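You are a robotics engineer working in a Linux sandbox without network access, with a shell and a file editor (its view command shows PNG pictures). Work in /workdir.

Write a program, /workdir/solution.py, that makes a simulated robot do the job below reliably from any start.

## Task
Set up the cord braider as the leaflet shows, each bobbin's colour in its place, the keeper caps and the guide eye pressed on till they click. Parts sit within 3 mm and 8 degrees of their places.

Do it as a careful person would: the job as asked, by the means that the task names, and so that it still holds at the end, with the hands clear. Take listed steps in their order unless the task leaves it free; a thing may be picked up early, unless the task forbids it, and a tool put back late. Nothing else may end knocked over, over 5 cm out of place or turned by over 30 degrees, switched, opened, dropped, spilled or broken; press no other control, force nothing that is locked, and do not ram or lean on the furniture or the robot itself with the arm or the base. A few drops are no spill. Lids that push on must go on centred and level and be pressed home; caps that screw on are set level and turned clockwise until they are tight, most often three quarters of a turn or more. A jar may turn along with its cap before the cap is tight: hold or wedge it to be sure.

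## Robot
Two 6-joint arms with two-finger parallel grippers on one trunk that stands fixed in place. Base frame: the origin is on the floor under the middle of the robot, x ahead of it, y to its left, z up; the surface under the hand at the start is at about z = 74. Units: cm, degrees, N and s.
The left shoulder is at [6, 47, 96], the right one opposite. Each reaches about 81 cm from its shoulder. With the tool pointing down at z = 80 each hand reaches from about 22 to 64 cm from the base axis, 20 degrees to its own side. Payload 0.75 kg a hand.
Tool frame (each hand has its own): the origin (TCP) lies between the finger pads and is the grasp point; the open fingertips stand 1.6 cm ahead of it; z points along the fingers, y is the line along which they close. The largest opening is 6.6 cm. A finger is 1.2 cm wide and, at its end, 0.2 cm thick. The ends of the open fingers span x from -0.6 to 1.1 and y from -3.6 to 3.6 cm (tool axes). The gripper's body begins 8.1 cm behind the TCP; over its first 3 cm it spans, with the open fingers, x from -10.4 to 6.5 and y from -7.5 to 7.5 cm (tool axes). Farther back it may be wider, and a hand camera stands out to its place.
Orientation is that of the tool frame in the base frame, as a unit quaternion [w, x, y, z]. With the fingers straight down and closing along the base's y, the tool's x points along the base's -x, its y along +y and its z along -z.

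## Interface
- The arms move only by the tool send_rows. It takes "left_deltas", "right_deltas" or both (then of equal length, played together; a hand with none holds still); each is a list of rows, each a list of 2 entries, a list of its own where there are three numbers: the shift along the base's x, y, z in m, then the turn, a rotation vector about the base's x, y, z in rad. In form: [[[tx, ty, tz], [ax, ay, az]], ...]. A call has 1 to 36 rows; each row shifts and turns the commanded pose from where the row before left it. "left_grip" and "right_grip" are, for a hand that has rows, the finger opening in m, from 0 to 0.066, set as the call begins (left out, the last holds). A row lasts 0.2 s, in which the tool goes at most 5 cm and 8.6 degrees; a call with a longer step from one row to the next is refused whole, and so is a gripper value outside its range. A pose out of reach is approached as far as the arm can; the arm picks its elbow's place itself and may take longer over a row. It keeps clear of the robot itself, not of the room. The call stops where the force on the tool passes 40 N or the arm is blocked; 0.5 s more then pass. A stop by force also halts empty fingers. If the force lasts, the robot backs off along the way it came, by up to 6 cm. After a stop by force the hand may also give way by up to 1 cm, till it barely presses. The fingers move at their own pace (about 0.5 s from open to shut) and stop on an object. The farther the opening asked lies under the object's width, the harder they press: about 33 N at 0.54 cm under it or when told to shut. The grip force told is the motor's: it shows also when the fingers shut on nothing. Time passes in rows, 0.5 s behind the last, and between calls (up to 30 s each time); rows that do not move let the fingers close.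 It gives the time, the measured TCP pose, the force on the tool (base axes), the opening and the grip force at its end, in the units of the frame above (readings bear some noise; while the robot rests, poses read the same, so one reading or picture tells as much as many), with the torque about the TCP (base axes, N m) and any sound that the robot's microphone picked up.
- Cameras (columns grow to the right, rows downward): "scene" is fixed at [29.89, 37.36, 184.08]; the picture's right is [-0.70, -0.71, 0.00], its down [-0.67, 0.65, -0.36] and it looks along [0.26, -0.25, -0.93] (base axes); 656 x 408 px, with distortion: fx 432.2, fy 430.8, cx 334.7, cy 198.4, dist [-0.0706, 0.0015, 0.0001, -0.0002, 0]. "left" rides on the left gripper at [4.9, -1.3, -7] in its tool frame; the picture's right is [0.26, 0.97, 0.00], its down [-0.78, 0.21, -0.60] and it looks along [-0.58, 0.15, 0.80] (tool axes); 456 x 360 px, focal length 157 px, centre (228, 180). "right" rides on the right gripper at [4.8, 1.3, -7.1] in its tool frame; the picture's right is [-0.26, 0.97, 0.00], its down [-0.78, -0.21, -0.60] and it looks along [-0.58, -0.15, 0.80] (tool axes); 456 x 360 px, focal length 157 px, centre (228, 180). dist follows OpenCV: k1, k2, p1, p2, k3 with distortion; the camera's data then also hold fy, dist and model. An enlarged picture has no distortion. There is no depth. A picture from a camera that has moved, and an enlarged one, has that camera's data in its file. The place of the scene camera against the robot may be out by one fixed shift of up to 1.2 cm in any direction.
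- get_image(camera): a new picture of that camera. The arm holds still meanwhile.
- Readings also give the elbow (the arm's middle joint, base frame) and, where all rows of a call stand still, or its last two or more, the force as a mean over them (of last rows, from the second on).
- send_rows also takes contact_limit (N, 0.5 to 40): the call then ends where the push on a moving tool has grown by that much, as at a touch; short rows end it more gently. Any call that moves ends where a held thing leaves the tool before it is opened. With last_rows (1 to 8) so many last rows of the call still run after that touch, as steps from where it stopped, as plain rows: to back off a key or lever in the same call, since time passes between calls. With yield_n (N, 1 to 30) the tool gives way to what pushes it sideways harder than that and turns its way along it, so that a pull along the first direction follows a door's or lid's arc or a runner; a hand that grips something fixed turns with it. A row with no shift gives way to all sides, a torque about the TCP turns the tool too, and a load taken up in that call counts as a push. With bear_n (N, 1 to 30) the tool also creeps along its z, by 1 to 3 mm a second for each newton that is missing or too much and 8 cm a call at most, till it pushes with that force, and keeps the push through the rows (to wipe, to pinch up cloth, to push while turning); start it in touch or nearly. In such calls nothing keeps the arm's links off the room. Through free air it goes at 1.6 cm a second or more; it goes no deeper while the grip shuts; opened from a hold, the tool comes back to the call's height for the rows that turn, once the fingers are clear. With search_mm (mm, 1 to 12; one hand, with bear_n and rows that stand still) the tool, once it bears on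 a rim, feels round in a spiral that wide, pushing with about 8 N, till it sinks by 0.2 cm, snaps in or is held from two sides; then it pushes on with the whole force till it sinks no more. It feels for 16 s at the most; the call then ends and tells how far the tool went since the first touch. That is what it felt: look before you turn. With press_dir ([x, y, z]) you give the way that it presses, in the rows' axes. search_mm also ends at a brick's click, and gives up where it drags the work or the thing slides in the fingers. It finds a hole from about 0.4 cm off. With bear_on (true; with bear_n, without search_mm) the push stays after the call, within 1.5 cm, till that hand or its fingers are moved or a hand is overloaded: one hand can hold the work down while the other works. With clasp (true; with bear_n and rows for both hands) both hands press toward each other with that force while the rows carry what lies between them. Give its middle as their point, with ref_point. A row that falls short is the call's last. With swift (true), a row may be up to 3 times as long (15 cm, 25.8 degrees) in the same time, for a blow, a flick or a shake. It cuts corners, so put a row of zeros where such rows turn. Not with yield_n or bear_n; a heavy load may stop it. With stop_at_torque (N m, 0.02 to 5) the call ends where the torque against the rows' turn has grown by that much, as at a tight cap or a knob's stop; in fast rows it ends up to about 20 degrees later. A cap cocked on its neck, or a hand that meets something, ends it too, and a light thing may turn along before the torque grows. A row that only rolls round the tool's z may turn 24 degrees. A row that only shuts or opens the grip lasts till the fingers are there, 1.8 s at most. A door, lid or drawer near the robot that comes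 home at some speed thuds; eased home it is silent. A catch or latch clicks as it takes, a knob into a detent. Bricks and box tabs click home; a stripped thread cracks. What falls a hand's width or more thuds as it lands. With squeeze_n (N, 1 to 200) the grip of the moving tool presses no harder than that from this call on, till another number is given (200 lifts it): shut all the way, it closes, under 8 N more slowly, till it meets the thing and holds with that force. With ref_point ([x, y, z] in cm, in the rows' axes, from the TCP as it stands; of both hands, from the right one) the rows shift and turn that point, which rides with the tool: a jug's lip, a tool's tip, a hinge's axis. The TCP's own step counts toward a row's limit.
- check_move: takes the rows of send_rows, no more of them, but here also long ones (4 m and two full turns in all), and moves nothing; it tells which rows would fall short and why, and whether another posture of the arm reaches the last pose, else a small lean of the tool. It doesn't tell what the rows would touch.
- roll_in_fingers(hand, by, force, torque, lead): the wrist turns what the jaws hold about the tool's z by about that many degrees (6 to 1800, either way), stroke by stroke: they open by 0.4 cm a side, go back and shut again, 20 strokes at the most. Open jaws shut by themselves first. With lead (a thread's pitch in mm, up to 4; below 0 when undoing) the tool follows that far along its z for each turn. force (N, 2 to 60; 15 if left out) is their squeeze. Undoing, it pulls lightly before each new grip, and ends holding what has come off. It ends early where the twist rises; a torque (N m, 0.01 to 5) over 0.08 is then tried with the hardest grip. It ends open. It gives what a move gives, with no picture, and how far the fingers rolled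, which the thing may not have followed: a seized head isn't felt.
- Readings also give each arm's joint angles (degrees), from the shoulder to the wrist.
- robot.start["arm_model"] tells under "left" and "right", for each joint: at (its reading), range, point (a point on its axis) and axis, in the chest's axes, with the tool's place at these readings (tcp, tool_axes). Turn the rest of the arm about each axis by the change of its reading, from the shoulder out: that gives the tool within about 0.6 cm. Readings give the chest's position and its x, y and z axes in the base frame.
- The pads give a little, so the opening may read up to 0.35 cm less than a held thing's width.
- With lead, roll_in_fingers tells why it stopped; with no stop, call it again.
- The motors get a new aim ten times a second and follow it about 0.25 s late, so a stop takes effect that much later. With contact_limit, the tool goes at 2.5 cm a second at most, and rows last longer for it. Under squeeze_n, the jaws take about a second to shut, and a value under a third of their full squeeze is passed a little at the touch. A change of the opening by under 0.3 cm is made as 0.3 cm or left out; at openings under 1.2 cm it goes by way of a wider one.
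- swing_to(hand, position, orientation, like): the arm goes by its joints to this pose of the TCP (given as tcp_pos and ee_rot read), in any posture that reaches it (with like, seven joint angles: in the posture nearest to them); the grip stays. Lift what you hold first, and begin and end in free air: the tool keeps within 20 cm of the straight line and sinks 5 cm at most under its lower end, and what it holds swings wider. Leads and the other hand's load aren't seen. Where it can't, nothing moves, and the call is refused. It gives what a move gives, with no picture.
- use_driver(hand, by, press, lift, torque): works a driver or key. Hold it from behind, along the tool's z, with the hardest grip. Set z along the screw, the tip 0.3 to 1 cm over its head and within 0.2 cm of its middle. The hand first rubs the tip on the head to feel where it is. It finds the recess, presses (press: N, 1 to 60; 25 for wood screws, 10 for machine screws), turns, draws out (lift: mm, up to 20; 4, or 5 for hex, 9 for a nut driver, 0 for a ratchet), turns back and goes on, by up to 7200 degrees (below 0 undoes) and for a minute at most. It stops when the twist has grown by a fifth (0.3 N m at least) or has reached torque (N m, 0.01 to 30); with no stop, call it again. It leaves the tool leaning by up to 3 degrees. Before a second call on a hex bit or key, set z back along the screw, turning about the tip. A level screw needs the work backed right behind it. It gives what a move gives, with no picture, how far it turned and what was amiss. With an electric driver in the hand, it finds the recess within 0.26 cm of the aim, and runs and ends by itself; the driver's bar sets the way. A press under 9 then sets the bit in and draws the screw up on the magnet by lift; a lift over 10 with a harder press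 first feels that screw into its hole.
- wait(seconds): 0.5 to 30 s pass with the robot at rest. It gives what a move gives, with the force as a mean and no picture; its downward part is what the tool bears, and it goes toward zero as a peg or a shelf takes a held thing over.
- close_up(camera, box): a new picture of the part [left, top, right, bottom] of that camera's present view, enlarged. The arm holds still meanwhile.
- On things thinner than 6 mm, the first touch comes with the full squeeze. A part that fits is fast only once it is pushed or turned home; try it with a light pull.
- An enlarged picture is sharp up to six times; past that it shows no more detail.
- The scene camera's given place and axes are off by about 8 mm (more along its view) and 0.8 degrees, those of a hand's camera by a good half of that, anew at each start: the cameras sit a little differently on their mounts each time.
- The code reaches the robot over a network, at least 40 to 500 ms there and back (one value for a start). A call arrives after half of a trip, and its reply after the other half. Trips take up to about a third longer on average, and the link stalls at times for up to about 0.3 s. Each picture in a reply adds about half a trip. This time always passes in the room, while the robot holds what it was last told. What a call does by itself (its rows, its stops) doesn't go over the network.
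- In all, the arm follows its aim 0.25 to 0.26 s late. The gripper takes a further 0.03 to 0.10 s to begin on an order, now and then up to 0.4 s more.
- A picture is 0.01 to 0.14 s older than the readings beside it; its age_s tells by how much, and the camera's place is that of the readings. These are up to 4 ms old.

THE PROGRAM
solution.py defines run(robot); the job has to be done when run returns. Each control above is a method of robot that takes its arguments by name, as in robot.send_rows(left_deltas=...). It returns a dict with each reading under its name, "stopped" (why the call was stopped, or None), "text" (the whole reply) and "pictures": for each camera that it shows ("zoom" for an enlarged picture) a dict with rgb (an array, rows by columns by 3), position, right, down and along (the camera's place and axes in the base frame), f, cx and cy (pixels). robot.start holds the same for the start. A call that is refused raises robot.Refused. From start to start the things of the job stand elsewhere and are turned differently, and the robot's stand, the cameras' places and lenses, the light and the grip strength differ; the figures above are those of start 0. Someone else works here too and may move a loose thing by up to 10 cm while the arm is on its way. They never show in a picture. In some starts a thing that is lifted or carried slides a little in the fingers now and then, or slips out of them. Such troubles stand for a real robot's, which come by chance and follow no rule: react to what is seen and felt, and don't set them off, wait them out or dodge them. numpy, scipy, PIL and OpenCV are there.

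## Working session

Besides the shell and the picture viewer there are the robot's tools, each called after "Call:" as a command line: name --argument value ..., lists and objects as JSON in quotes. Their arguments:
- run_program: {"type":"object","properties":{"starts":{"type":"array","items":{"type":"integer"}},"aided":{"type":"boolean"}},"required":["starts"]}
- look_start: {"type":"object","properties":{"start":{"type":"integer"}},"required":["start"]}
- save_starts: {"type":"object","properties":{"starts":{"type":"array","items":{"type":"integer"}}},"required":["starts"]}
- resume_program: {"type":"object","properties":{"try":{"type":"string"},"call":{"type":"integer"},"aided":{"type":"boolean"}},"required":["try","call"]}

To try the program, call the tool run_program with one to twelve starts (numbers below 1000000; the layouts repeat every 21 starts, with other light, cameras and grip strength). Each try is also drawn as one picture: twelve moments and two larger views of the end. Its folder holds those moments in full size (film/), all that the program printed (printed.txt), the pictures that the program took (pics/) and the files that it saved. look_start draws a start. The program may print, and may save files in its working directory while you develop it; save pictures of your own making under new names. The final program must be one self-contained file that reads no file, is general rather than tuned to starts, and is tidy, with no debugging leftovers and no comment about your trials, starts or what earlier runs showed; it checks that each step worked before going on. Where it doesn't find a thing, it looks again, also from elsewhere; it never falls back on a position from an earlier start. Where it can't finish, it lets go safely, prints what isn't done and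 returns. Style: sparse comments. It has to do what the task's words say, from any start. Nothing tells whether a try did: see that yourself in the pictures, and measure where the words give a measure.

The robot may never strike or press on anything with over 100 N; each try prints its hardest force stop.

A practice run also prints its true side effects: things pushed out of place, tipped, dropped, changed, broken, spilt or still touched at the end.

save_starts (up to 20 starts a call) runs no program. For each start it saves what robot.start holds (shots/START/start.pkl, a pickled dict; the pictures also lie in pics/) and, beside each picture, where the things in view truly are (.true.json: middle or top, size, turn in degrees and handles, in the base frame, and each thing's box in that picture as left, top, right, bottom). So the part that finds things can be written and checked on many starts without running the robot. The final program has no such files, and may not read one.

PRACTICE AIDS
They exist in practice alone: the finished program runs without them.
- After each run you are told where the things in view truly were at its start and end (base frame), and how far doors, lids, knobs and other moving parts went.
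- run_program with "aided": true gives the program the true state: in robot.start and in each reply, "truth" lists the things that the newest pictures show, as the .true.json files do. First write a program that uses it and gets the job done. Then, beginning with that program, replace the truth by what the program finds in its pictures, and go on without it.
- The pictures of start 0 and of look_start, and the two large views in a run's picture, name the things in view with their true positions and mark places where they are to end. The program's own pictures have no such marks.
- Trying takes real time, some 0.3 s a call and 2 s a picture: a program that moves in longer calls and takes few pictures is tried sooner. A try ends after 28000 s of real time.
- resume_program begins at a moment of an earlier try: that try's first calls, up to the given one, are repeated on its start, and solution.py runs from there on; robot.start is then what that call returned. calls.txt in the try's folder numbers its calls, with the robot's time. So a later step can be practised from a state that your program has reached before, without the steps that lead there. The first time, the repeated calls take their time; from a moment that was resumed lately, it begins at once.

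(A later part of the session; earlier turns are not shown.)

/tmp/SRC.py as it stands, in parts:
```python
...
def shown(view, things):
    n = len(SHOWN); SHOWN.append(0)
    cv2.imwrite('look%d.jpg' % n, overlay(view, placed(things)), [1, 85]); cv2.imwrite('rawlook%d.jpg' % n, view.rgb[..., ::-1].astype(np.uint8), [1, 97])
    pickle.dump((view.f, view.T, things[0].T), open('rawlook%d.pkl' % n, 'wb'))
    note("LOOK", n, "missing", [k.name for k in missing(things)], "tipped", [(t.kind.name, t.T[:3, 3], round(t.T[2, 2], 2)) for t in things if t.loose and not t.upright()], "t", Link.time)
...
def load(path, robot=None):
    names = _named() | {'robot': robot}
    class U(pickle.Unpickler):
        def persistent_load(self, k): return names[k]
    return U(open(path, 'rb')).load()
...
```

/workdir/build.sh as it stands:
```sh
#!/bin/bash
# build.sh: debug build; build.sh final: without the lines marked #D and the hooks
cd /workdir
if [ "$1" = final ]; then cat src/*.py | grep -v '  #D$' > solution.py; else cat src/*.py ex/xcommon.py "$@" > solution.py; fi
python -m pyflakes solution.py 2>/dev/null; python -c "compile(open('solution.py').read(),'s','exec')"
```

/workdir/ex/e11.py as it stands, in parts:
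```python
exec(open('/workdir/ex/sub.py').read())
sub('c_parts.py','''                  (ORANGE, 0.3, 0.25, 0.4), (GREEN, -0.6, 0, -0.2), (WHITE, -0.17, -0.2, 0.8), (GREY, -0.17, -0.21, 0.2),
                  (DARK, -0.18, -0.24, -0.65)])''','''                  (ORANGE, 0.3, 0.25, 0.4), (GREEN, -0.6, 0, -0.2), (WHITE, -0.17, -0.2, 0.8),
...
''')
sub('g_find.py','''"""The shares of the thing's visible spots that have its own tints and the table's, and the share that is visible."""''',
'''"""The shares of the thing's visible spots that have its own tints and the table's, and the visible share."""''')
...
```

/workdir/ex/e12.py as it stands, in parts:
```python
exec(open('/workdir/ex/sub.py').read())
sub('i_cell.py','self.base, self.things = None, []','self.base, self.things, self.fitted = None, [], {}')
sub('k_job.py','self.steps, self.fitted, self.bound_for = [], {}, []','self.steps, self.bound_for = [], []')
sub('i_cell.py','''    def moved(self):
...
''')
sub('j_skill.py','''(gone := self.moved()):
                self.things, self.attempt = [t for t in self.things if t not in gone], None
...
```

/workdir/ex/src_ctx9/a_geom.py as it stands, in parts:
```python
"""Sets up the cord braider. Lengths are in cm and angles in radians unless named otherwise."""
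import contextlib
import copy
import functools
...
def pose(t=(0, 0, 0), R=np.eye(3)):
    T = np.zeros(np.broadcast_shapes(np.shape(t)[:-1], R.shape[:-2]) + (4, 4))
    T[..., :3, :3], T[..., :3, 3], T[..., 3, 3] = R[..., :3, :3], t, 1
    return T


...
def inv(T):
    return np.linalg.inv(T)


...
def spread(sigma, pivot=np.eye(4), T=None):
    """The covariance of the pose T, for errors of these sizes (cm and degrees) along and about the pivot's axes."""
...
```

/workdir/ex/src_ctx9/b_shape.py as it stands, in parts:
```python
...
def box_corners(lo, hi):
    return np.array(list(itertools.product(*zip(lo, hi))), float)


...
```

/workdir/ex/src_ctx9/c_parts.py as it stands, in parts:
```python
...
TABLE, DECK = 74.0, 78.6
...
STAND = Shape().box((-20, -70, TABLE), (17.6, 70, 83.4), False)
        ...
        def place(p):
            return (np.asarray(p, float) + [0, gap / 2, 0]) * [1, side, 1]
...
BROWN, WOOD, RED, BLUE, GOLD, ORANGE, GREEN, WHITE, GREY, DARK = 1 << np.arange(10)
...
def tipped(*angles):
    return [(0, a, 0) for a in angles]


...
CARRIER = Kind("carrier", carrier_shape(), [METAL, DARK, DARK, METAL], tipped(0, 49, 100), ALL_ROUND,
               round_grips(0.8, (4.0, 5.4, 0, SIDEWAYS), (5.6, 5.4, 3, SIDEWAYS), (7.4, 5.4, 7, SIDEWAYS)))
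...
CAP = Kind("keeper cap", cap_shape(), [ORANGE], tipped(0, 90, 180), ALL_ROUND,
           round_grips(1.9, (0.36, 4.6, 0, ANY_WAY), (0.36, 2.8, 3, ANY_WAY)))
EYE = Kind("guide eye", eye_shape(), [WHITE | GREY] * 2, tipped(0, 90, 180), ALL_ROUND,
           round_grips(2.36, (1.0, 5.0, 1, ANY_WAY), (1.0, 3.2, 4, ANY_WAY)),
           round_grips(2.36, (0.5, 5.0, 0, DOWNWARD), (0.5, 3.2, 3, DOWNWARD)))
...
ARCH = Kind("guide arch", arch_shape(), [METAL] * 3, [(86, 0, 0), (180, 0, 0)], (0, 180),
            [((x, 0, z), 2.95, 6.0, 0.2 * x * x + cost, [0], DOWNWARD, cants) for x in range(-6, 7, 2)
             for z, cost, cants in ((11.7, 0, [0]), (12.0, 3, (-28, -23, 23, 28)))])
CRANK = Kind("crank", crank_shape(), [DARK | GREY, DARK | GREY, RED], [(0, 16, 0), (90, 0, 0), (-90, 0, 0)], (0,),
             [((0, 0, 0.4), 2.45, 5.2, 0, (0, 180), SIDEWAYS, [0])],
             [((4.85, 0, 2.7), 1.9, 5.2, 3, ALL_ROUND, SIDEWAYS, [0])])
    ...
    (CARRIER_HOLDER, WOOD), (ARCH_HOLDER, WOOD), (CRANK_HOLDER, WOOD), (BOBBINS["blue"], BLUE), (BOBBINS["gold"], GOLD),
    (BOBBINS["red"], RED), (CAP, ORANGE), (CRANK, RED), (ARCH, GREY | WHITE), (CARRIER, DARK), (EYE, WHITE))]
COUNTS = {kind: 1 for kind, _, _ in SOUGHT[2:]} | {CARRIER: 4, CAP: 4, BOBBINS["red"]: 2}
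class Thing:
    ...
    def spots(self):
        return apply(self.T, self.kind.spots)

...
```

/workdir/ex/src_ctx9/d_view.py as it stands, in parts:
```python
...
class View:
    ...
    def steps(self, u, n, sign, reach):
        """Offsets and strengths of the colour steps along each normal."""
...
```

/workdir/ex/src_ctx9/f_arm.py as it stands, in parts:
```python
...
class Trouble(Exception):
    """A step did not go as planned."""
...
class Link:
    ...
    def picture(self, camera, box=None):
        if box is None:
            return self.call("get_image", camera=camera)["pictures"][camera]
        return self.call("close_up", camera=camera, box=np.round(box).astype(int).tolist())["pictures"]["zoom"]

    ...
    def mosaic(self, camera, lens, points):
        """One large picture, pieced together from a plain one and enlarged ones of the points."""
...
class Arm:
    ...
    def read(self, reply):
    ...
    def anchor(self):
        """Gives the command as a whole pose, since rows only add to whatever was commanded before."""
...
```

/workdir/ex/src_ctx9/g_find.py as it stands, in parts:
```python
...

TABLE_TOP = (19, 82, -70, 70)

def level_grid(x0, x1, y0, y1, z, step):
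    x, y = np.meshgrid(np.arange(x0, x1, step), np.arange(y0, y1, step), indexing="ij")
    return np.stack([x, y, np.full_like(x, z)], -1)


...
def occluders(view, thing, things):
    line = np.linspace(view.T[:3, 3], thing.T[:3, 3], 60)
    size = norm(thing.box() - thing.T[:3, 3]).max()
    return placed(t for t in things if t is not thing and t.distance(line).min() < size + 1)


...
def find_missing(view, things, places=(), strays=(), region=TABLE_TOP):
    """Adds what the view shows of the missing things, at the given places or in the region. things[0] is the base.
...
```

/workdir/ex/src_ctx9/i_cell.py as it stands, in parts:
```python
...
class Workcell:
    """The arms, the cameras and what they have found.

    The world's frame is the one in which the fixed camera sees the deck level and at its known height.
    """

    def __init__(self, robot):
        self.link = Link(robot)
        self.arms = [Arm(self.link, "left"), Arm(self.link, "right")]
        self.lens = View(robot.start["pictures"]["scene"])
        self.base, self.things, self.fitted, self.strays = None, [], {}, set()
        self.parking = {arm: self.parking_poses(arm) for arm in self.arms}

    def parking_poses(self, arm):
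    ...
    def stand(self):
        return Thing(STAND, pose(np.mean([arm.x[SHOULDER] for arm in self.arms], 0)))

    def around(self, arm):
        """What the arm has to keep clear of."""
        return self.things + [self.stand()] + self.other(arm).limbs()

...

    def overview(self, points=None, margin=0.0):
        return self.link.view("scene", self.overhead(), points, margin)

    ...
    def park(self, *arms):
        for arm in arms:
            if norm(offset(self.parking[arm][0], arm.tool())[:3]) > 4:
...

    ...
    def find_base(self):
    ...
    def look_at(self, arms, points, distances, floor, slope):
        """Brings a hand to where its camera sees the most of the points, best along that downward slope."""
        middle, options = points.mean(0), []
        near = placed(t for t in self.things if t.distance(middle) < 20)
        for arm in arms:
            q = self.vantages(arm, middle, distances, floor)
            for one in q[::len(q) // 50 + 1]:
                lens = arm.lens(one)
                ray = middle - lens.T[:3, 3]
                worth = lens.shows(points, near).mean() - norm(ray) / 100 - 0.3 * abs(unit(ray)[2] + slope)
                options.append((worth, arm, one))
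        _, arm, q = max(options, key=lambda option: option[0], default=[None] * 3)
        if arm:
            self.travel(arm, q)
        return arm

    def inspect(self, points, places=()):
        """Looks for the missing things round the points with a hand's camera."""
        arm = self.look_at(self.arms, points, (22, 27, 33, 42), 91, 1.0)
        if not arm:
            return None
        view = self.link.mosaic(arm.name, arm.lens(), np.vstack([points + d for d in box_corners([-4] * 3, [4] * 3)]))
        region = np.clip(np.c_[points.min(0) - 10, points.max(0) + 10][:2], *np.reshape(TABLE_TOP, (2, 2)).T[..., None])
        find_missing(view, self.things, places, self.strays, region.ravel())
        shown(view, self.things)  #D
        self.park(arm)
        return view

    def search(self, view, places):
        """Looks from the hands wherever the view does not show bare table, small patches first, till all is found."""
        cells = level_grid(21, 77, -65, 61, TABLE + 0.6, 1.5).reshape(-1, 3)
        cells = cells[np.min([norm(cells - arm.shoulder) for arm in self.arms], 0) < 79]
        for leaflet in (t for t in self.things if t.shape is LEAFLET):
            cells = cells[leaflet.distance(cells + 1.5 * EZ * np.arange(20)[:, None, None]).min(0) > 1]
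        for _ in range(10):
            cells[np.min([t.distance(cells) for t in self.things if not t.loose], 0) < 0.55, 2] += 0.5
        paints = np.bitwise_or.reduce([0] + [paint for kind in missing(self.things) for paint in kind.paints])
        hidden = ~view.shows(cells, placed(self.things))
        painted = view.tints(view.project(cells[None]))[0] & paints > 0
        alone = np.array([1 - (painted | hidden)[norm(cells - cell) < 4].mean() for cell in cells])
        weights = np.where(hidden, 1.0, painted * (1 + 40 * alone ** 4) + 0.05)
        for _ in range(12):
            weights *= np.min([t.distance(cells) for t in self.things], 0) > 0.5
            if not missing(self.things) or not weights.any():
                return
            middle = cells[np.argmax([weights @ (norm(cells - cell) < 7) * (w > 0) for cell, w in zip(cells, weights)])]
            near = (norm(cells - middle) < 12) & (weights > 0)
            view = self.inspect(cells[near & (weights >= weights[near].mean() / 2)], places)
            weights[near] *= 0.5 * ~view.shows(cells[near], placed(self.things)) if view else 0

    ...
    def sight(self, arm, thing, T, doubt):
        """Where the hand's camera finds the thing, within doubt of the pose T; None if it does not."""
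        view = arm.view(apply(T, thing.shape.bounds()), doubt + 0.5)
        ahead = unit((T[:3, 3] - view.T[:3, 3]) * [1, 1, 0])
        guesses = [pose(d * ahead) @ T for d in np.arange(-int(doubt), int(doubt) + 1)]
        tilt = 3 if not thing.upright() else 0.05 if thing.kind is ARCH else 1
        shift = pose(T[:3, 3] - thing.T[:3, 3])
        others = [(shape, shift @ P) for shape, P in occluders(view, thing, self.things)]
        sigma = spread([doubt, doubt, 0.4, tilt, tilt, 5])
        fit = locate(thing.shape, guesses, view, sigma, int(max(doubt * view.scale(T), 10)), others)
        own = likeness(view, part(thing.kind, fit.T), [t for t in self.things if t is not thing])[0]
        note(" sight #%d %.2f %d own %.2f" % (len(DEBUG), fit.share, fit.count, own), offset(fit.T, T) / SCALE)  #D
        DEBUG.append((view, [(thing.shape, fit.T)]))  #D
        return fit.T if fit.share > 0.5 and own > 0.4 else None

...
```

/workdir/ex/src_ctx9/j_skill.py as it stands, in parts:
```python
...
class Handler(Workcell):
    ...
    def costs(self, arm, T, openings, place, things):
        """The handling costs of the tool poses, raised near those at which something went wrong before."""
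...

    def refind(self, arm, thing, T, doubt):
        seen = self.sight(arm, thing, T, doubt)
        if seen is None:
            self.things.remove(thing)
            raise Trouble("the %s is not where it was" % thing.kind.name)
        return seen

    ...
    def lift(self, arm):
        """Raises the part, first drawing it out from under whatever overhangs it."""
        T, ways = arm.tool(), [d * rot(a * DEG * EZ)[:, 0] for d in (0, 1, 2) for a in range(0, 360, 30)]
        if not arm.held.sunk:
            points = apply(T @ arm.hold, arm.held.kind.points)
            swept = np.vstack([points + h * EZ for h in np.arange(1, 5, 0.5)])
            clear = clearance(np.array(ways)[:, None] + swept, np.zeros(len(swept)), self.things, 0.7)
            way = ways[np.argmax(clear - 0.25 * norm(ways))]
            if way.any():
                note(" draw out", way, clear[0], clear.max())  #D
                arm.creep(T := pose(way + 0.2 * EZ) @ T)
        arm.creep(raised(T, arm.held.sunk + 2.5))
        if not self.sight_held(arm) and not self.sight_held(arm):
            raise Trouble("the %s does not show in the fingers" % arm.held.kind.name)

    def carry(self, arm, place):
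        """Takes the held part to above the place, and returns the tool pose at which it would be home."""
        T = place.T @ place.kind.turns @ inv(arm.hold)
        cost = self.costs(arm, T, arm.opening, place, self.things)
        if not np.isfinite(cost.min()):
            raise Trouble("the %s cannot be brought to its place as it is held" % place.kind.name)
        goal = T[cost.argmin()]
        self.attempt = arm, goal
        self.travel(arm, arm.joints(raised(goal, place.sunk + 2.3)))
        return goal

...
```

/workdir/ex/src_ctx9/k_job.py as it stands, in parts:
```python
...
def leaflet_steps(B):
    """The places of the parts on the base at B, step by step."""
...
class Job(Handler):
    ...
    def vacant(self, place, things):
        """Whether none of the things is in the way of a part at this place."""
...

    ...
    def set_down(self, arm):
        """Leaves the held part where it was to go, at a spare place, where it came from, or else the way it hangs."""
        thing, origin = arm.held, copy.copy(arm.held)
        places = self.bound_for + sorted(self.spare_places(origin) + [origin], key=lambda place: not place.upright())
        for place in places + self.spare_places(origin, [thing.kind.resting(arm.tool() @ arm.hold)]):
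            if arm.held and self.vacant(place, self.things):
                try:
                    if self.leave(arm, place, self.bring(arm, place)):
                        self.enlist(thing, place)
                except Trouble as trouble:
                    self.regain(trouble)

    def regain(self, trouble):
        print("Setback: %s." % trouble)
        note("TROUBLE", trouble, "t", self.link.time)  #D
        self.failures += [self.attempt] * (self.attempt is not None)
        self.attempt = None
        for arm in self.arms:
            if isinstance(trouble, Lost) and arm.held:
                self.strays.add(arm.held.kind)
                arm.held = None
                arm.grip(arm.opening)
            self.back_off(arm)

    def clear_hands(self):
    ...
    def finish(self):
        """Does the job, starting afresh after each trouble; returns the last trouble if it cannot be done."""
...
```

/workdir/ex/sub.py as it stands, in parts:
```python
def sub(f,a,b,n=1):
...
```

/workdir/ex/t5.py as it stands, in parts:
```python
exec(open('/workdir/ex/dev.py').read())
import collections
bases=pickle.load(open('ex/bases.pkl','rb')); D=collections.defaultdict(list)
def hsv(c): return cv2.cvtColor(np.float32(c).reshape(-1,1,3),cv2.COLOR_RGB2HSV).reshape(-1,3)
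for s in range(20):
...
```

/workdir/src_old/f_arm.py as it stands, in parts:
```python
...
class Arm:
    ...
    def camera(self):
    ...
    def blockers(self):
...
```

View /tmp/m.png

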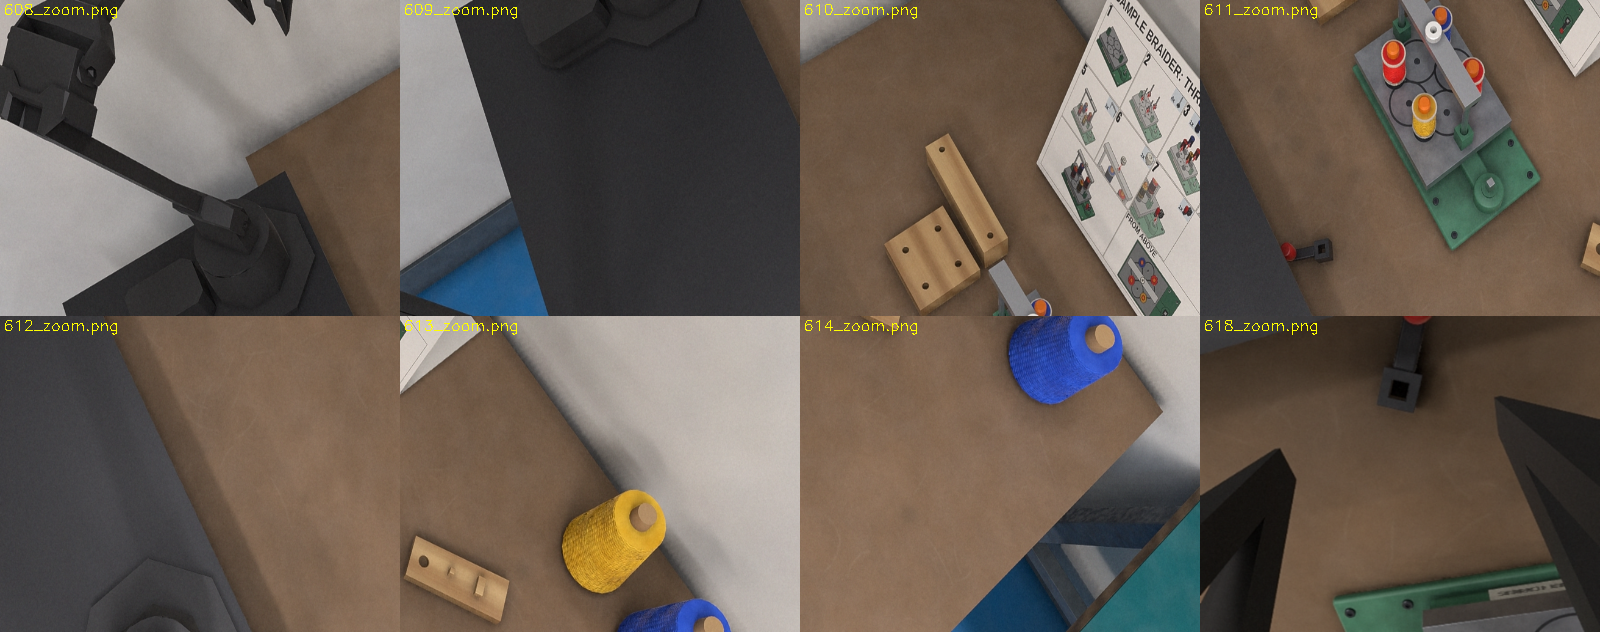

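```bash
cd /workdir && cat > /tmp/e.py <<'E'
exec(open('/workdir/ex/sub.py').read())
sub('c_parts.py','[WHITE | GREY] * 2, tipped(0, 90, 180)','[WHITE | GREY] * 2, tipped(0, 52, 90, 180)')
sub('c_parts.py','''(CAP, ORANGE), (CRANK, RED), (ARCH, GREY | WHITE), (CARRIER, DARK), (EYE, WHITE))]''',
'''(CAP, ORANGE), (CRANK, RED), (ARCH, GREY | WHITE), (CARRIER, DARK), (EYE, WHITE),
    (CRANK, DARK), (EYE, GREY))]''')
sub('g_find.py','TABLE_TOP = (19, 82, -70, 70)','TABLE_TOP = (15, 82, -70, 70)')
sub('i_cell.py','''    def overview(self, points=None''','''    def hand_lens(self, arm, q=None):
        """The hand's camera, with the robot's stand before it."""
        lens = arm.lens(q)
        lens.blockers.append((STAND, inv(lens.T) @ self.stand().T))
        return lens

    def overview(self, points=None''')
sub('i_cell.py','lens = arm.lens(one)','lens = self.hand_lens(arm, one)')
sub('i_cell.py','''    def inspect(self, points, places=()):
        """Looks for the missing things round the points with a hand's camera."""
        arm = self.look_at(self.arms, points, (22, 27, 33, 42), 91, 1.0)
        if not arm:
            return None
        view = self.link.mosaic(arm.name, arm.lens(), np.vstack([points + d for d in box_corners([-4] * 3, [4] * 3)]))
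        region = np.clip(np.c_[points.min(0) - 10, points.max(0) + 10][:2], *np.reshape(TABLE_TOP, (2, 2)).T[..., None])
        find_missing(view, self.things, places, self.strays, region.ravel())
        shown(view, self.things)  #D
        self.park(arm)
        return view
''','''    def scan(self, arm, points, places=()):
        """Looks for the missing things round the points with the hand's camera, and returns its picture."""
        lens = self.hand_lens(arm)
        view = self.link.mosaic(arm.name, lens, np.vstack([points + d for d in box_corners([-4] * 3, [4] * 3)]))
        region = np.clip(np.c_[points.min(0) - 10, points.max(0) + 10][:2], *np.reshape(TABLE_TOP, (2, 2)).T[..., None])
        find_missing(view, self.things, places, self.strays, region.ravel())
        shown(view, self.things)  #D
        return view

    def inspect(self, points, places=()):
        """Scans round the points from where a hand sees them best."""
        arm = self.look_at(self.arms, points, (22, 27, 33, 42), 91, 1.0)
        if not arm:
            return None
        view = self.scan(arm, points, places)
        self.park(arm)
        return view
''')
sub('i_cell.py','cells = level_grid(21, 77, -65, 61, TABLE + 0.6, 1.5)','cells = level_grid(19.5, 77, -65, 61, TABLE + 0.6, 1.5)')
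sub('i_cell.py','''for shape, P in occluders(view, thing, self.things)]
        sigma = spread([doubt''','''for shape, P in occluders(view, thing, self.things + [self.stand()])]
        sigma = spread([doubt''')
sub('j_skill.py','''        seen = self.sight(arm, thing, T, doubt)
        if seen is None:
            self.things.remove(thing)
            raise''','''        """Where the thing shows near the pose T. If it does not, it is forgotten and sought in any pose."""
        seen = self.sight(arm, thing, T, doubt)
        if seen is None:
            self.things.remove(thing)
            self.strays.add(thing.kind)
            self.scan(arm, thing.spots())
            raise''')
sub('j_skill.py','np.zeros(len(swept)), self.things, 0.7)','np.zeros(len(swept)), self.around(arm), 0.7)')
sub('j_skill.py','''    def carry(self, arm, place):
        """Takes the held part to above the place, and returns the tool pose at which it would be home."""
        T = place.T @ place.kind.turns @ inv(arm.hold)
        cost = self.costs(arm, T, arm.opening, place, self.things)
        if not np.isfinite(cost.min()):
            raise Trouble("the %s cannot be brought to its place as it is held" % place.kind.name)
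        goal = T[cost.argmin()]
''','''    def best_goal(self, arm, place):
        """The best tool pose at which the held part is at the place, or None."""
        T = place.T @ place.kind.turns @ inv(arm.hold)
        cost = self.costs(arm, T, arm.opening, place, self.things)
        return T[cost.argmin()] if np.isfinite(cost.min()) else None

    def carry(self, arm, place):
        """Takes the held part to above the place, and returns the tool pose at which it would be home."""
        goal = self.best_goal(arm, place)
        if goal is None:
            raise Trouble("the %s cannot be brought to its place as it is held" % place.kind.name)
''')
sub('k_job.py','if arm.held and self.vacant(place, self.things):','if arm.held and self.vacant(place, self.things) and self.best_goal(arm, place) is not None:')
E
python /tmp/e.py && cat > ex/mode.py <<'E'
def dev_run(robot):
    seed = int(os.getcwd().split('start')[-1])
    first = pickle.load(open('/workdir/shots/1/start.pkl', 'rb'))
    start = dict(robot.start); start['arm_model'] = first['arm_model']
    start['pictures'] = {c: robot.get_image(camera=c)['pictures'][c] for c in ('scene', 'left', 'right')}
    class R:
        def __getattr__(self, k): return start if k == 'start' else getattr(robot, k)
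    job = Job(R())
    job.clear_hands()
    for a in job.arms: a.anchor()
    job.find_base(); job.steps = leaflet_steps(job.base.T)
    for g in sum(job.steps[:{225: -2, 229: -1}[seed]], []):
        t = copy.copy(g); job.things.append(t); job.fitted[g] = t
    if seed == 229: job.strays = {CRANK}
    print(job.finish())
E
cp ex/mode.py ex/mode_resume2.py; ./build.sh; python ex/undef.py; grep -n "^def clearance" -A3 src/h_plan.py | head -3
```

```text
undefined {'dev_run': 2048}
unused ['persistent_id', 'persistent_load', 'stock']
long [1998, 2001, 2002, 2007, 2011, 2013, 2017, 2018, 2021]
3:def clearance(X, slack, things, limit=3.0):
4-    """How near each set of points X[i] comes to the table or a thing. A point's slack is added, but not at a touch."""
5-    def eased(distance, slack):
```

```bash
cd /workdir && cat > /tmp/e.py <<'E'
exec(open('/workdir/ex/sub.py').read())
sub('j_skill.py','''            self.scan(arm, thing.spots())
''','''            if not thing.sunk:
                self.scan(arm, thing.spots())
''')
E
python /tmp/e.py && ./build.sh
```

```text
(no output)
```

Call:
resume_program --try "035_start225" --call 562

```text
start 225: the program ran to its end; ended at 1902 s after 142 calls; force stops 0; side effects: none; picture: runs/036_start225/film.png
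truly, at the start (base frame, cm): bobbin carrier middle [62.9, 14.7, 78.7], turned 149.0 degrees; red cord bobbin middle [62.7, -9.8, 76.6], turned 74.0 degrees; bobbin carrier middle [71.6, 39.8, 78.7], turned -168.0 degrees; gold cord bobbin middle [32.8, -41.6, 76.6], turned -91.0 degrees; bobbin carrier middle [33.5, 26.9, 78.7], turned -55.0 degrees; red cord bobbin middle [37.0, 0.9, 76.6], turned 83.0 degrees; bobbin carrier middle [40.8, 47.1, 78.7], turned -95.0 degrees; blue cord bobbin middle [50.4, -20.0, 76.6], turned 155.0 degrees; guide arch middle [58.9, 36.9, 81.4], turned -87.0 degrees; hand crank middle [63.0, -23.9, 78.5], turned -89.0 degrees; keeper cap middle [51.2, -28.7, 74.7], turned -111.0 degrees; keeper cap middle [45.2, -31.9, 74.7], turned 60.0 degrees; keeper cap middle [39.7, -24.2, 74.7], turned 78.0 degrees; keeper cap middle [46.2, -44.2, 74.7], turned -117.0 degrees; ceramic guide eye middle [42.3, -17.3, 74.9], turned -159.0 degrees; carrier holder middle [45.2, 34.0, 75.1], turned -90.0 degrees
truly, at the end (base frame, cm): red cord bobbin middle [53.3, 2.6, 82.8], turned 54.0 degrees; gold cord bobbin middle [44.4, 2.7, 82.8], turned -112.0 degrees; bobbin carrier middle [44.5, 2.6, 81.8], turned -99.0 degrees; red cord bobbin middle [44.4, 11.3, 82.8], turned 74.0 degrees; bobbin carrier middle [44.5, 11.4, 81.8], turned -22.0 degrees; blue cord bobbin middle [53.3, 11.4, 82.8], turned -75.0 degrees; guide arch middle [48.9, 7.0, 85.5], turned -90.0 degrees; hand crank middle [46.5, -9.4, 80.4], turned 180.0 degrees; keeper cap middle [53.3, 2.6, 86.2], turned -142.0 degrees; keeper cap middle [44.5, 2.6, 86.2], turned 51.0 degrees; keeper cap middle [53.3, 11.4, 86.2], turned -111.0 degrees; keeper cap middle [44.5, 11.4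, 86.2], turned 54.0 degrees; ceramic guide eye middle [48.9, 7.0, 92.4], turned 14.0 degrees
Setback: the guide eye is not where it was.
None
```

Call:
resume_program --try "035_start229" --call 564

```text
start 229: the program ran to its end; ended at 1516 s after 97 calls; force stops 0; side effects: none; picture: runs/037_start229/film.png
truly, at the start (base frame, cm): bobbin carrier middle [57.6, 17.2, 78.7], turned 172.0 degrees; red cord bobbin middle [43.0, -40.2, 76.6], turned 43.0 degrees; bobbin carrier middle [45.9, 19.5, 78.7], turned 24.0 degrees; gold cord bobbin middle [33.6, -6.7, 76.6], turned -156.0 degrees; bobbin carrier middle [64.4, 26.2, 78.7], turned -158.0 degrees; red cord bobbin middle [47.4, -28.2, 76.6], turned 155.0 degrees; bobbin carrier middle [27.6, 4.8, 78.7], turned 178.0 degrees; blue cord bobbin middle [65.8, -18.9, 76.6], turned -54.0 degrees; guide arch middle [56.2, 34.1, 81.4], turned -92.0 degrees; hand crank middle [63.5, -35.1, 78.5], turned -57.0 degrees; keeper cap middle [46.2, -53.0, 74.7], turned -68.0 degrees; keeper cap middle [34.4, -32.8, 74.7], turned -5.0 degrees; keeper cap middle [67.6, -31.1, 74.7], turned 64.0 degrees; keeper cap middle [27.3, -36.8, 74.7], turned 107.0 degrees; ceramic guide eye middle [65.5, -29.6, 74.9], turned 71.0 degrees; carrier holder middle [45.2, 29.0, 75.1], turned -90.0 degrees
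truly, at the end (base frame, cm): bobbin carrier middle [44.5, -2.4, 81.8], turned 84.0 degrees; red cord bobbin middle [53.4, -2.3, 82.8], turned 18.0 degrees; gold cord bobbin middle [44.5, -2.4, 82.8], turned -166.0 degrees; bobbin carrier middle [44.5, 6.4, 81.8], turned -116.0 degrees; red cord bobbin middle [44.5, 6.4, 82.8], turned -134.0 degrees; bobbin carrier middle [53.3, -2.4, 81.8], turned 115.0 degrees; blue cord bobbin middle [53.3, 6.5, 82.8], turned -44.0 degrees; guide arch middle [48.9, 2.0, 85.5], turned 90.0 degrees; hand crank middle [46.5, -14.4, 80.4], turned 180.0 degrees; keeper cap middle [44.5, 6.4, 86.2], turned -66.0 degrees; keeper cap middle [53.3, 6.4, 86.2], turned 134.0 degrees; keeper cap middle [44.5, -2.4, 86.2], turned 93.0 degrees; keeper cap middle [53.3, -2.4, 86.2], turned 0.0 degrees; ceramic guide eye middle [48.9, 2.0, 92.4], turned 73.0 degrees
None
```

```bash
cd /workdir; grep -v "^    go\|creep\|press" runs/036_start225/notes.txt | cut -c1-190 | head -90; echo ======; grep -v "^    go\|creep\|press" runs/037_start229/notes.txt | cut -c1-190 | head -30
```

```text
LOOK 0 missing [] tipped [] t 1547.1
 fingers 0.99
 base 0.71 572 [ 0.51  1.4  -0.92  4.27 -0.69 -2.5 ]
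 base 0.88 650 [ 0.67  0.69 -0.06  0.39 -0.77  0.95]
 base 0.91 583 [ 0.45  0.13  0.3  -0.05  0.16  0.55]
 fingers 1.00
 base 0.89 611 [ 0.55 -0.4   0.31 -0.43 -1.45  0.43]
 base 0.93 594 [0.04 0.08 0.19 0.42 0.1  0.08]
 base 0.88 585 [ 0.1  -0.17 -0.04 -0.48 -0.23 -0.25]
CK 32
cost 9.5
left guide eye [23.99  2.18 74.02] -> [48.69  7.58 91.6 ] lean 11 t 1623.5
 sight #0 0.59 285 own 0.98 [ 0.25  0.28 -0.09 -0.96  0.87  0.39]
 sight #1 0.51 279 own 0.98 [-0.02  0.02  0.02 -0.66  0.45  0.25]
 sight #2 0.44 268 own 0.98 [ 0.03  0.03  0.03  0.77  0.14 -0.36]
LOOK 1 missing [] tipped [('guide eye', array([24.58,  1.71, 74.64]), np.float64(0.59))] t 1658.3
TROUBLE the guide eye is not where it was t 1658.3
CK 54
cost 20.8
left guide eye [24.58  1.71 74.64] -> [48.69  7.58 91.6 ] lean 20 t 1697.0
 sight #3 0.85 285 own 0.98 [-0.18 -0.03  0.02 -0.39  0.34 -1.45]
 sight #4 0.75 281 own 0.98 [ 0.04  0.07  0.04 -0.05 -0.   -0.1 ]
 sight #5 0.73 276 own 0.92 [-0.    0.04 -0.03  2.05  0.26  0.89]
 at grasp [-0.13  0.06 -0.02  0.07 -0.02 -0.  ]
 gap 2.23 2.36
 held #6 0.68 225 [-0.05  0.03  0.08 -1.59 -0.39 -1.26] gap 2.23
 base 0.98 106 [ 0.07 -0.31  0.31 -0.14  0.24 -0.21]
 sight #7 0.96 220 own 1.00 [ 0.15 -0.04 -0.09  0.   -0.   -0.15]
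 held #8 0.62 227 [-0.02  0.02  0.01 -0.45 -0.4  -0.38] gap 2.23
   enter [ 0.08 -0.01  0.42] rot 0.8 aim [-0.36  0.09 -1.82] F [1.36 0.2  5.3 ] gap 2.23
   home [0.15 0.04 0.39] rot 1.1 aim [-0.43  0.05 -2.1 ] F [2.42 1.14 9.44] gap 2.23
  TEXT ['heard: snap'] F [-5.4, 3.2, 14.9] [-0.2, -0.3, 1.0] call 80
   relaxed [ 0.   -0.05  0.29] rot 0.6 aim [-0.27  0.13 -1.3 ] F [-3.28  1.71  2.96] gap 2.23
   upright [-0.1  -0.05  0.27] rot 0.6 aim [ 0.36  0.2  -0.59] F [-8.75  4.54 -2.85] gap 2.24
 base 0.98 295 [ 0.03 -0.08  0.12  0.15  0.22 -0.14]
 sight #9 0.64 275 own 1.00 [ 0.13  0.02  0.13  0.47  0.51 -0.01]
CK 97
cost 11.6
right crank [ 62.94 -20.86  76.03] -> [48.79 -8.82 77.95] lean 32 t 1796.9
 sight #10 0.80 302 own 0.89 [ 0.1   0.21 -0.13  1.76 -1.48  1.05]
 sight #11 0.82 327 own 0.86 [-0.01 -0.03 -0.01 -1.32 -0.04  0.12]
 sight #12 0.75 343 own 0.87 [ 0.06 -0.02  0.01 -0.17 -0.32 -0.02]
 at grasp [-0.12 -0.06 -0.06 -0.13  0.26  0.24]
 gap 2.34 2.45
 held #13 0.82 305 [-0.02 -0.03 -0.05  2.   -0.07  0.52] gap 2.34
 base 0.91 238 [-0.09  0.03  0.08  0.18  0.68  0.25]
 held #14 0.79 306 [ 0.03  0.02 -0.02 -0.45  0.7  -0.25] gap 2.34
   enter [ 0.07 -0.02  1.22] rot 0.1 aim [-0.13 -0.58 -0.91] F [0.1  0.06 1.54] gap 2.34
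   home [0.09 0.02 0.  ] rot 0.4 aim [-0.16 -0.64 -1.38] F [-4.1  -2.37  6.87] gap 2.34
   relaxed [0.07 0.02 0.01] rot 0.4 aim [-0.14 -0.64 -0.7 ] F [-1.    0.17  3.55] gap 2.34
 base 0.90 240 [-0.01 -0.01  0.02  0.15 -0.09  0.14]
 sight #15 0.85 266 own 0.94 [-0.07 -0.02 -0.1  -0.42  0.08  0.2 ]
CK 136
check carrier 0.00 0.00
check carrier 0.00 0.00
check carrier 0.00 0.00
check carrier 0.00 0.00
check blue bobbin 0.87 0.23
check red bobbin 1.00 0.19
check red bobbin 0.94 0.79
check gold bobbin 0.75 0.76
check keeper cap 1.00 0.69
check keeper cap 1.00 0.69
check keeper cap 1.00 0.69
check keeper cap 1.00 0.69
check guide arch 0.82 0.88
check guide eye 1.00 0.37
check crank 0.80 0.77
======
LOOK 0 missing [] tipped [] t 1280.6
 fingers 1.00
 base 0.86 539 [0.56 0.48 0.05 0.22 0.88 1.79]
 base 0.94 580 [-0.24 -0.06 -0.01 -0.51 -0.1  -0.18]
 base 0.97 549 [-0.17 -0.14 -0.07 -0.23  0.6  -0.35]
 fingers 0.99
 base 0.81 644 [ 0.1   1.31  0.17  1.29 -0.96  1.37]
 base 0.81 632 [ 0.65 -0.48  0.3   0.08 -0.54 -1.19]
 base 0.88 627 [ 0.31 -0.49 -0.08 -0.67 -0.46 -0.76]
CK 32
cost 23.5
right crank [23.   -6.67 74.27] -> [26.06 -2.58 74.33] lean 15 t 1364.4
 sight #0 0.81 285 own 0.92 [ 0.12  0.    0.16 -0.92 -1.25 -3.24]
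 sight #1 0.81 283 own 0.93 [ 0.06 -0.06 -0.19 -0.9   1.23 -0.68]
 sight #2 0.91 296 own 0.91 [-0.02  0.04  0.08  1.02  1.42 -0.73]
 at grasp [ 0.06 -0.07 -0.01  0.01  0.17  0.13]
 gap 2.35 2.45
 draw out [1. 0. 0.] -1.0759808454111806 0.7
 held #3 0.78 340 [-0.19 -0.07  0.05  0.76 -3.94 -1.14] gap 2.35
 held #4 0.79 338 [ 0.07  0.05 -0.04 -1.06  0.99  0.07] gap 2.35
   enter [ 0.13  0.16 -0.11] rot 0.5 aim [-0.39 -0.7  -1.34] F [1.71 3.67 8.86] gap 2.35
   home [ 0.14  0.15 -0.12] rot 0.6 aim [-0.4  -0.7  -1.53] F [ 1.33  3.52 11.26] gap 2.35
   relaxed [ 0.13  0.15 -0.11] rot 0.6 aim [-0.38 -0.68 -0.84] F [2.25 5.78 5.17] gap 2.35
 sight #5 0.77 367 own 0.93 [0.05 0.15 0.04 1.29 0.36 0.41]
right crank [26.11 -2.43 74.37] -> [ 48.56 -14.44  77.95] lean 49 t 1436.6
 sight #6 0.76 392 own 0.93 [ 0.33 -0.01 -0.05 -0.27 -0.17 -0.4 ]
 sight #7 0.73 365 own 0.93 [-0.07 -0.03 -0.23 -2.35  1.23  0.41]
 sight #8 0.73 366 own 0.93 [-0.01 -0.    0.05 -0.27  0.22 -0.04]
 at grasp [-0.05  0.06  0.1   0.06  0.28  0.08]
 gap 2.31 2.45
```

```bash
cd /workdir && python - <<'E'
import glob,re,collections,numpy as np
S=collections.defaultdict(list); H=collections.defaultdict(list)
for f in sorted(glob.glob('runs/02[5-8]*/notes.txt')+glob.glob('runs/03*/notes.txt')):
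    kind=None;n=9
    for l in open(f):
        m=re.match(r'(left|right) ([a-z ]+) \[',l)
        if m: kind=m[2];n=0
        m=re.match(r' sight #\d+ ([\d.]+) (\d+) own ([\d.]+)',l)
        if m and n<3: S[kind.split()[-1]].append((float(m[1]),float(m[3]),n,f.split('/')[1])); n+=1
        if l.startswith(' gap'): n=9
        m=re.match(r' held #\d+ ([\d.]+)',l)
        if m: H[kind.split()[-1]].append(float(m[1]))
for k,v in S.items():
    a=np.array([x[0] for x in v]); print(k,len(a),np.percentile(a,[1,3,10,50,90]).round(2),'held',np.percentile(H[k],[0,1,3,10,50]).round(2), sorted(x for x in v if 0.4<x[0]<0.66)[:12])
E
```

```text
Traceback (most recent call last):
  File "<stdin>", line 12, in <module>
AttributeError: 'NoneType' object has no attribute 'split'
```

```bash
cd /workdir && cat > ex/shares.py <<'E'
import glob,re,collections,numpy as np
S=collections.defaultdict(list); H=collections.defaultdict(list)
for f in sorted(glob.glob('runs/02[5-8]*/notes.txt')+glob.glob('runs/0[3-9]*/notes.txt')):
    kind='x';n=9
    for l in open(f):
        m=re.match(r'(left|right) ([a-z ]+) \[',l)
        if m: kind=m[2];n=0
        m=re.match(r' sight #(\d+) ([\d.]+) (\d+) own ([\d.]+)',l)
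        if m and n<3: S[kind.split()[-1]].append((float(m[2]),float(m[4]),n,f.split('/')[1][4:]+'#'+m[1])); n+=1
        if l.startswith(' gap'): n=9
        m=re.match(r' held #\d+ ([\d.]+)',l)
        if m: H[kind.split()[-1]].append(float(m[1]))
for k,v in S.items():
    a=np.array([x[0] for x in v]); print(k,len(a),np.percentile(a,[1,3,10,50,90]).round(2),'held',np.percentile(H[k],[0,1,3,10,50]).round(2), sorted(x for x in v if 0.4<x[0]<0.66 and x[1]>0.4)[:12])
E
python ex/shares.py
```

```text
carrier 406 [0.69 0.76 0.8  0.87 0.91] held [0.67 0.71 0.73 0.76 0.81] [(0.6, 0.84, 0, 'start115#0'), (0.61, 0.95, 0, 'start168#0')]
bobbin 496 [0.78 0.84 0.88 0.92 0.95] held [0.79 0.8  0.84 0.86 0.91] []
cap 538 [0.86 0.89 0.92 0.96 0.99] held [0.27 0.8  0.83 0.86 0.91] []
arch 127 [0.73 0.75 0.83 0.94 0.99] held [0.72 0.73 0.74 0.8  0.91] []
eye 219 [0.52 0.65 0.68 0.81 0.91] held [0.56 0.6  0.6  0.62 0.71] [(0.44, 0.98, 2, 'start225#2'), (0.51, 0.98, 1, 'start225#1'), (0.59, 0.98, 0, 'start225#0'), (0.64, 1.0, 1, 'start140#103'), (0.64, 1.0, 1, 'start179#87'), (0.64, 1.0, 2, 'start140#104'), (0.65, 1.0, 2, 'start128#80')]
crank 155 [0.58 0.67 0.74 0.83 0.89] held [0.62 0.66 0.67 0.73 0.8 ] [(0.48, 0.57, 0, 'start900#54'), (0.49, 0.83, 0, 'start900#55'), (0.65, 0.41, 2, 'start105#143'), (0.65, 0.63, 2, 'start173#114'), (0.65, 0.71, 2, 'start908#52')]
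```

```bash
cd /workdir && head -22 src/a_geom.py && cat > /tmp/e.py <<'E'
exec(open('/workdir/ex/sub.py').read())
sub('a_geom.py','import contextlib\n','import collections\nimport contextlib\n')
sub('i_cell.py','None, [], {}, set()','None, [], {}, collections.Counter()')
sub('i_cell.py','''        return fit.T if fit.share > 0.5 and own > 0.4 else None''','''        least = 0.5 if thing.sunk else max(0.62 - 0.03 * self.strays[thing.kind], 0.5)
        return fit.T if fit.share > least and own > 0.4 else None''')
sub('j_skill.py','self.strays.add(thing.kind)','self.strays[thing.kind] += 1')
sub('k_job.py','self.strays.add(arm.held.kind)','self.strays[arm.held.kind] += 1')
sub('i_cell.py','''    The world's frame is the one in which the fixed camera sees the deck level and at its known height.
''','''    The world's frame is the one in which the fixed camera sees the deck level and at its known height.
    strays counts how often a part of each kind was lost.
''')
E
python /tmp/e.py && rm ex/mode.py && ./build.sh && python ex/undef.py
```

```text
"""Sets up the cord braider. Lengths are in cm and angles in radians unless named otherwise."""
import contextlib
import copy
import functools
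import itertools
import re

import cv2
import numpy as np
from scipy.optimize import linear_sum_assignment
from scipy.sparse.csgraph import dijkstra
from scipy.spatial import ConvexHull
from scipy.spatial.transform import Rotation

DEG = np.pi / 180
EX, EY, EZ = np.eye(3)
SCALE = np.r_[1, 1, 1, DEG, DEG, DEG]


# ---------------------------------------------------------------- geometry

def rot(v):
undefined {'dev_run': 2052}
unused ['persistent_id', 'persistent_load', 'stock']
long [2002, 2005, 2006, 2011, 2015, 2017, 2021, 2022, 2025]
```

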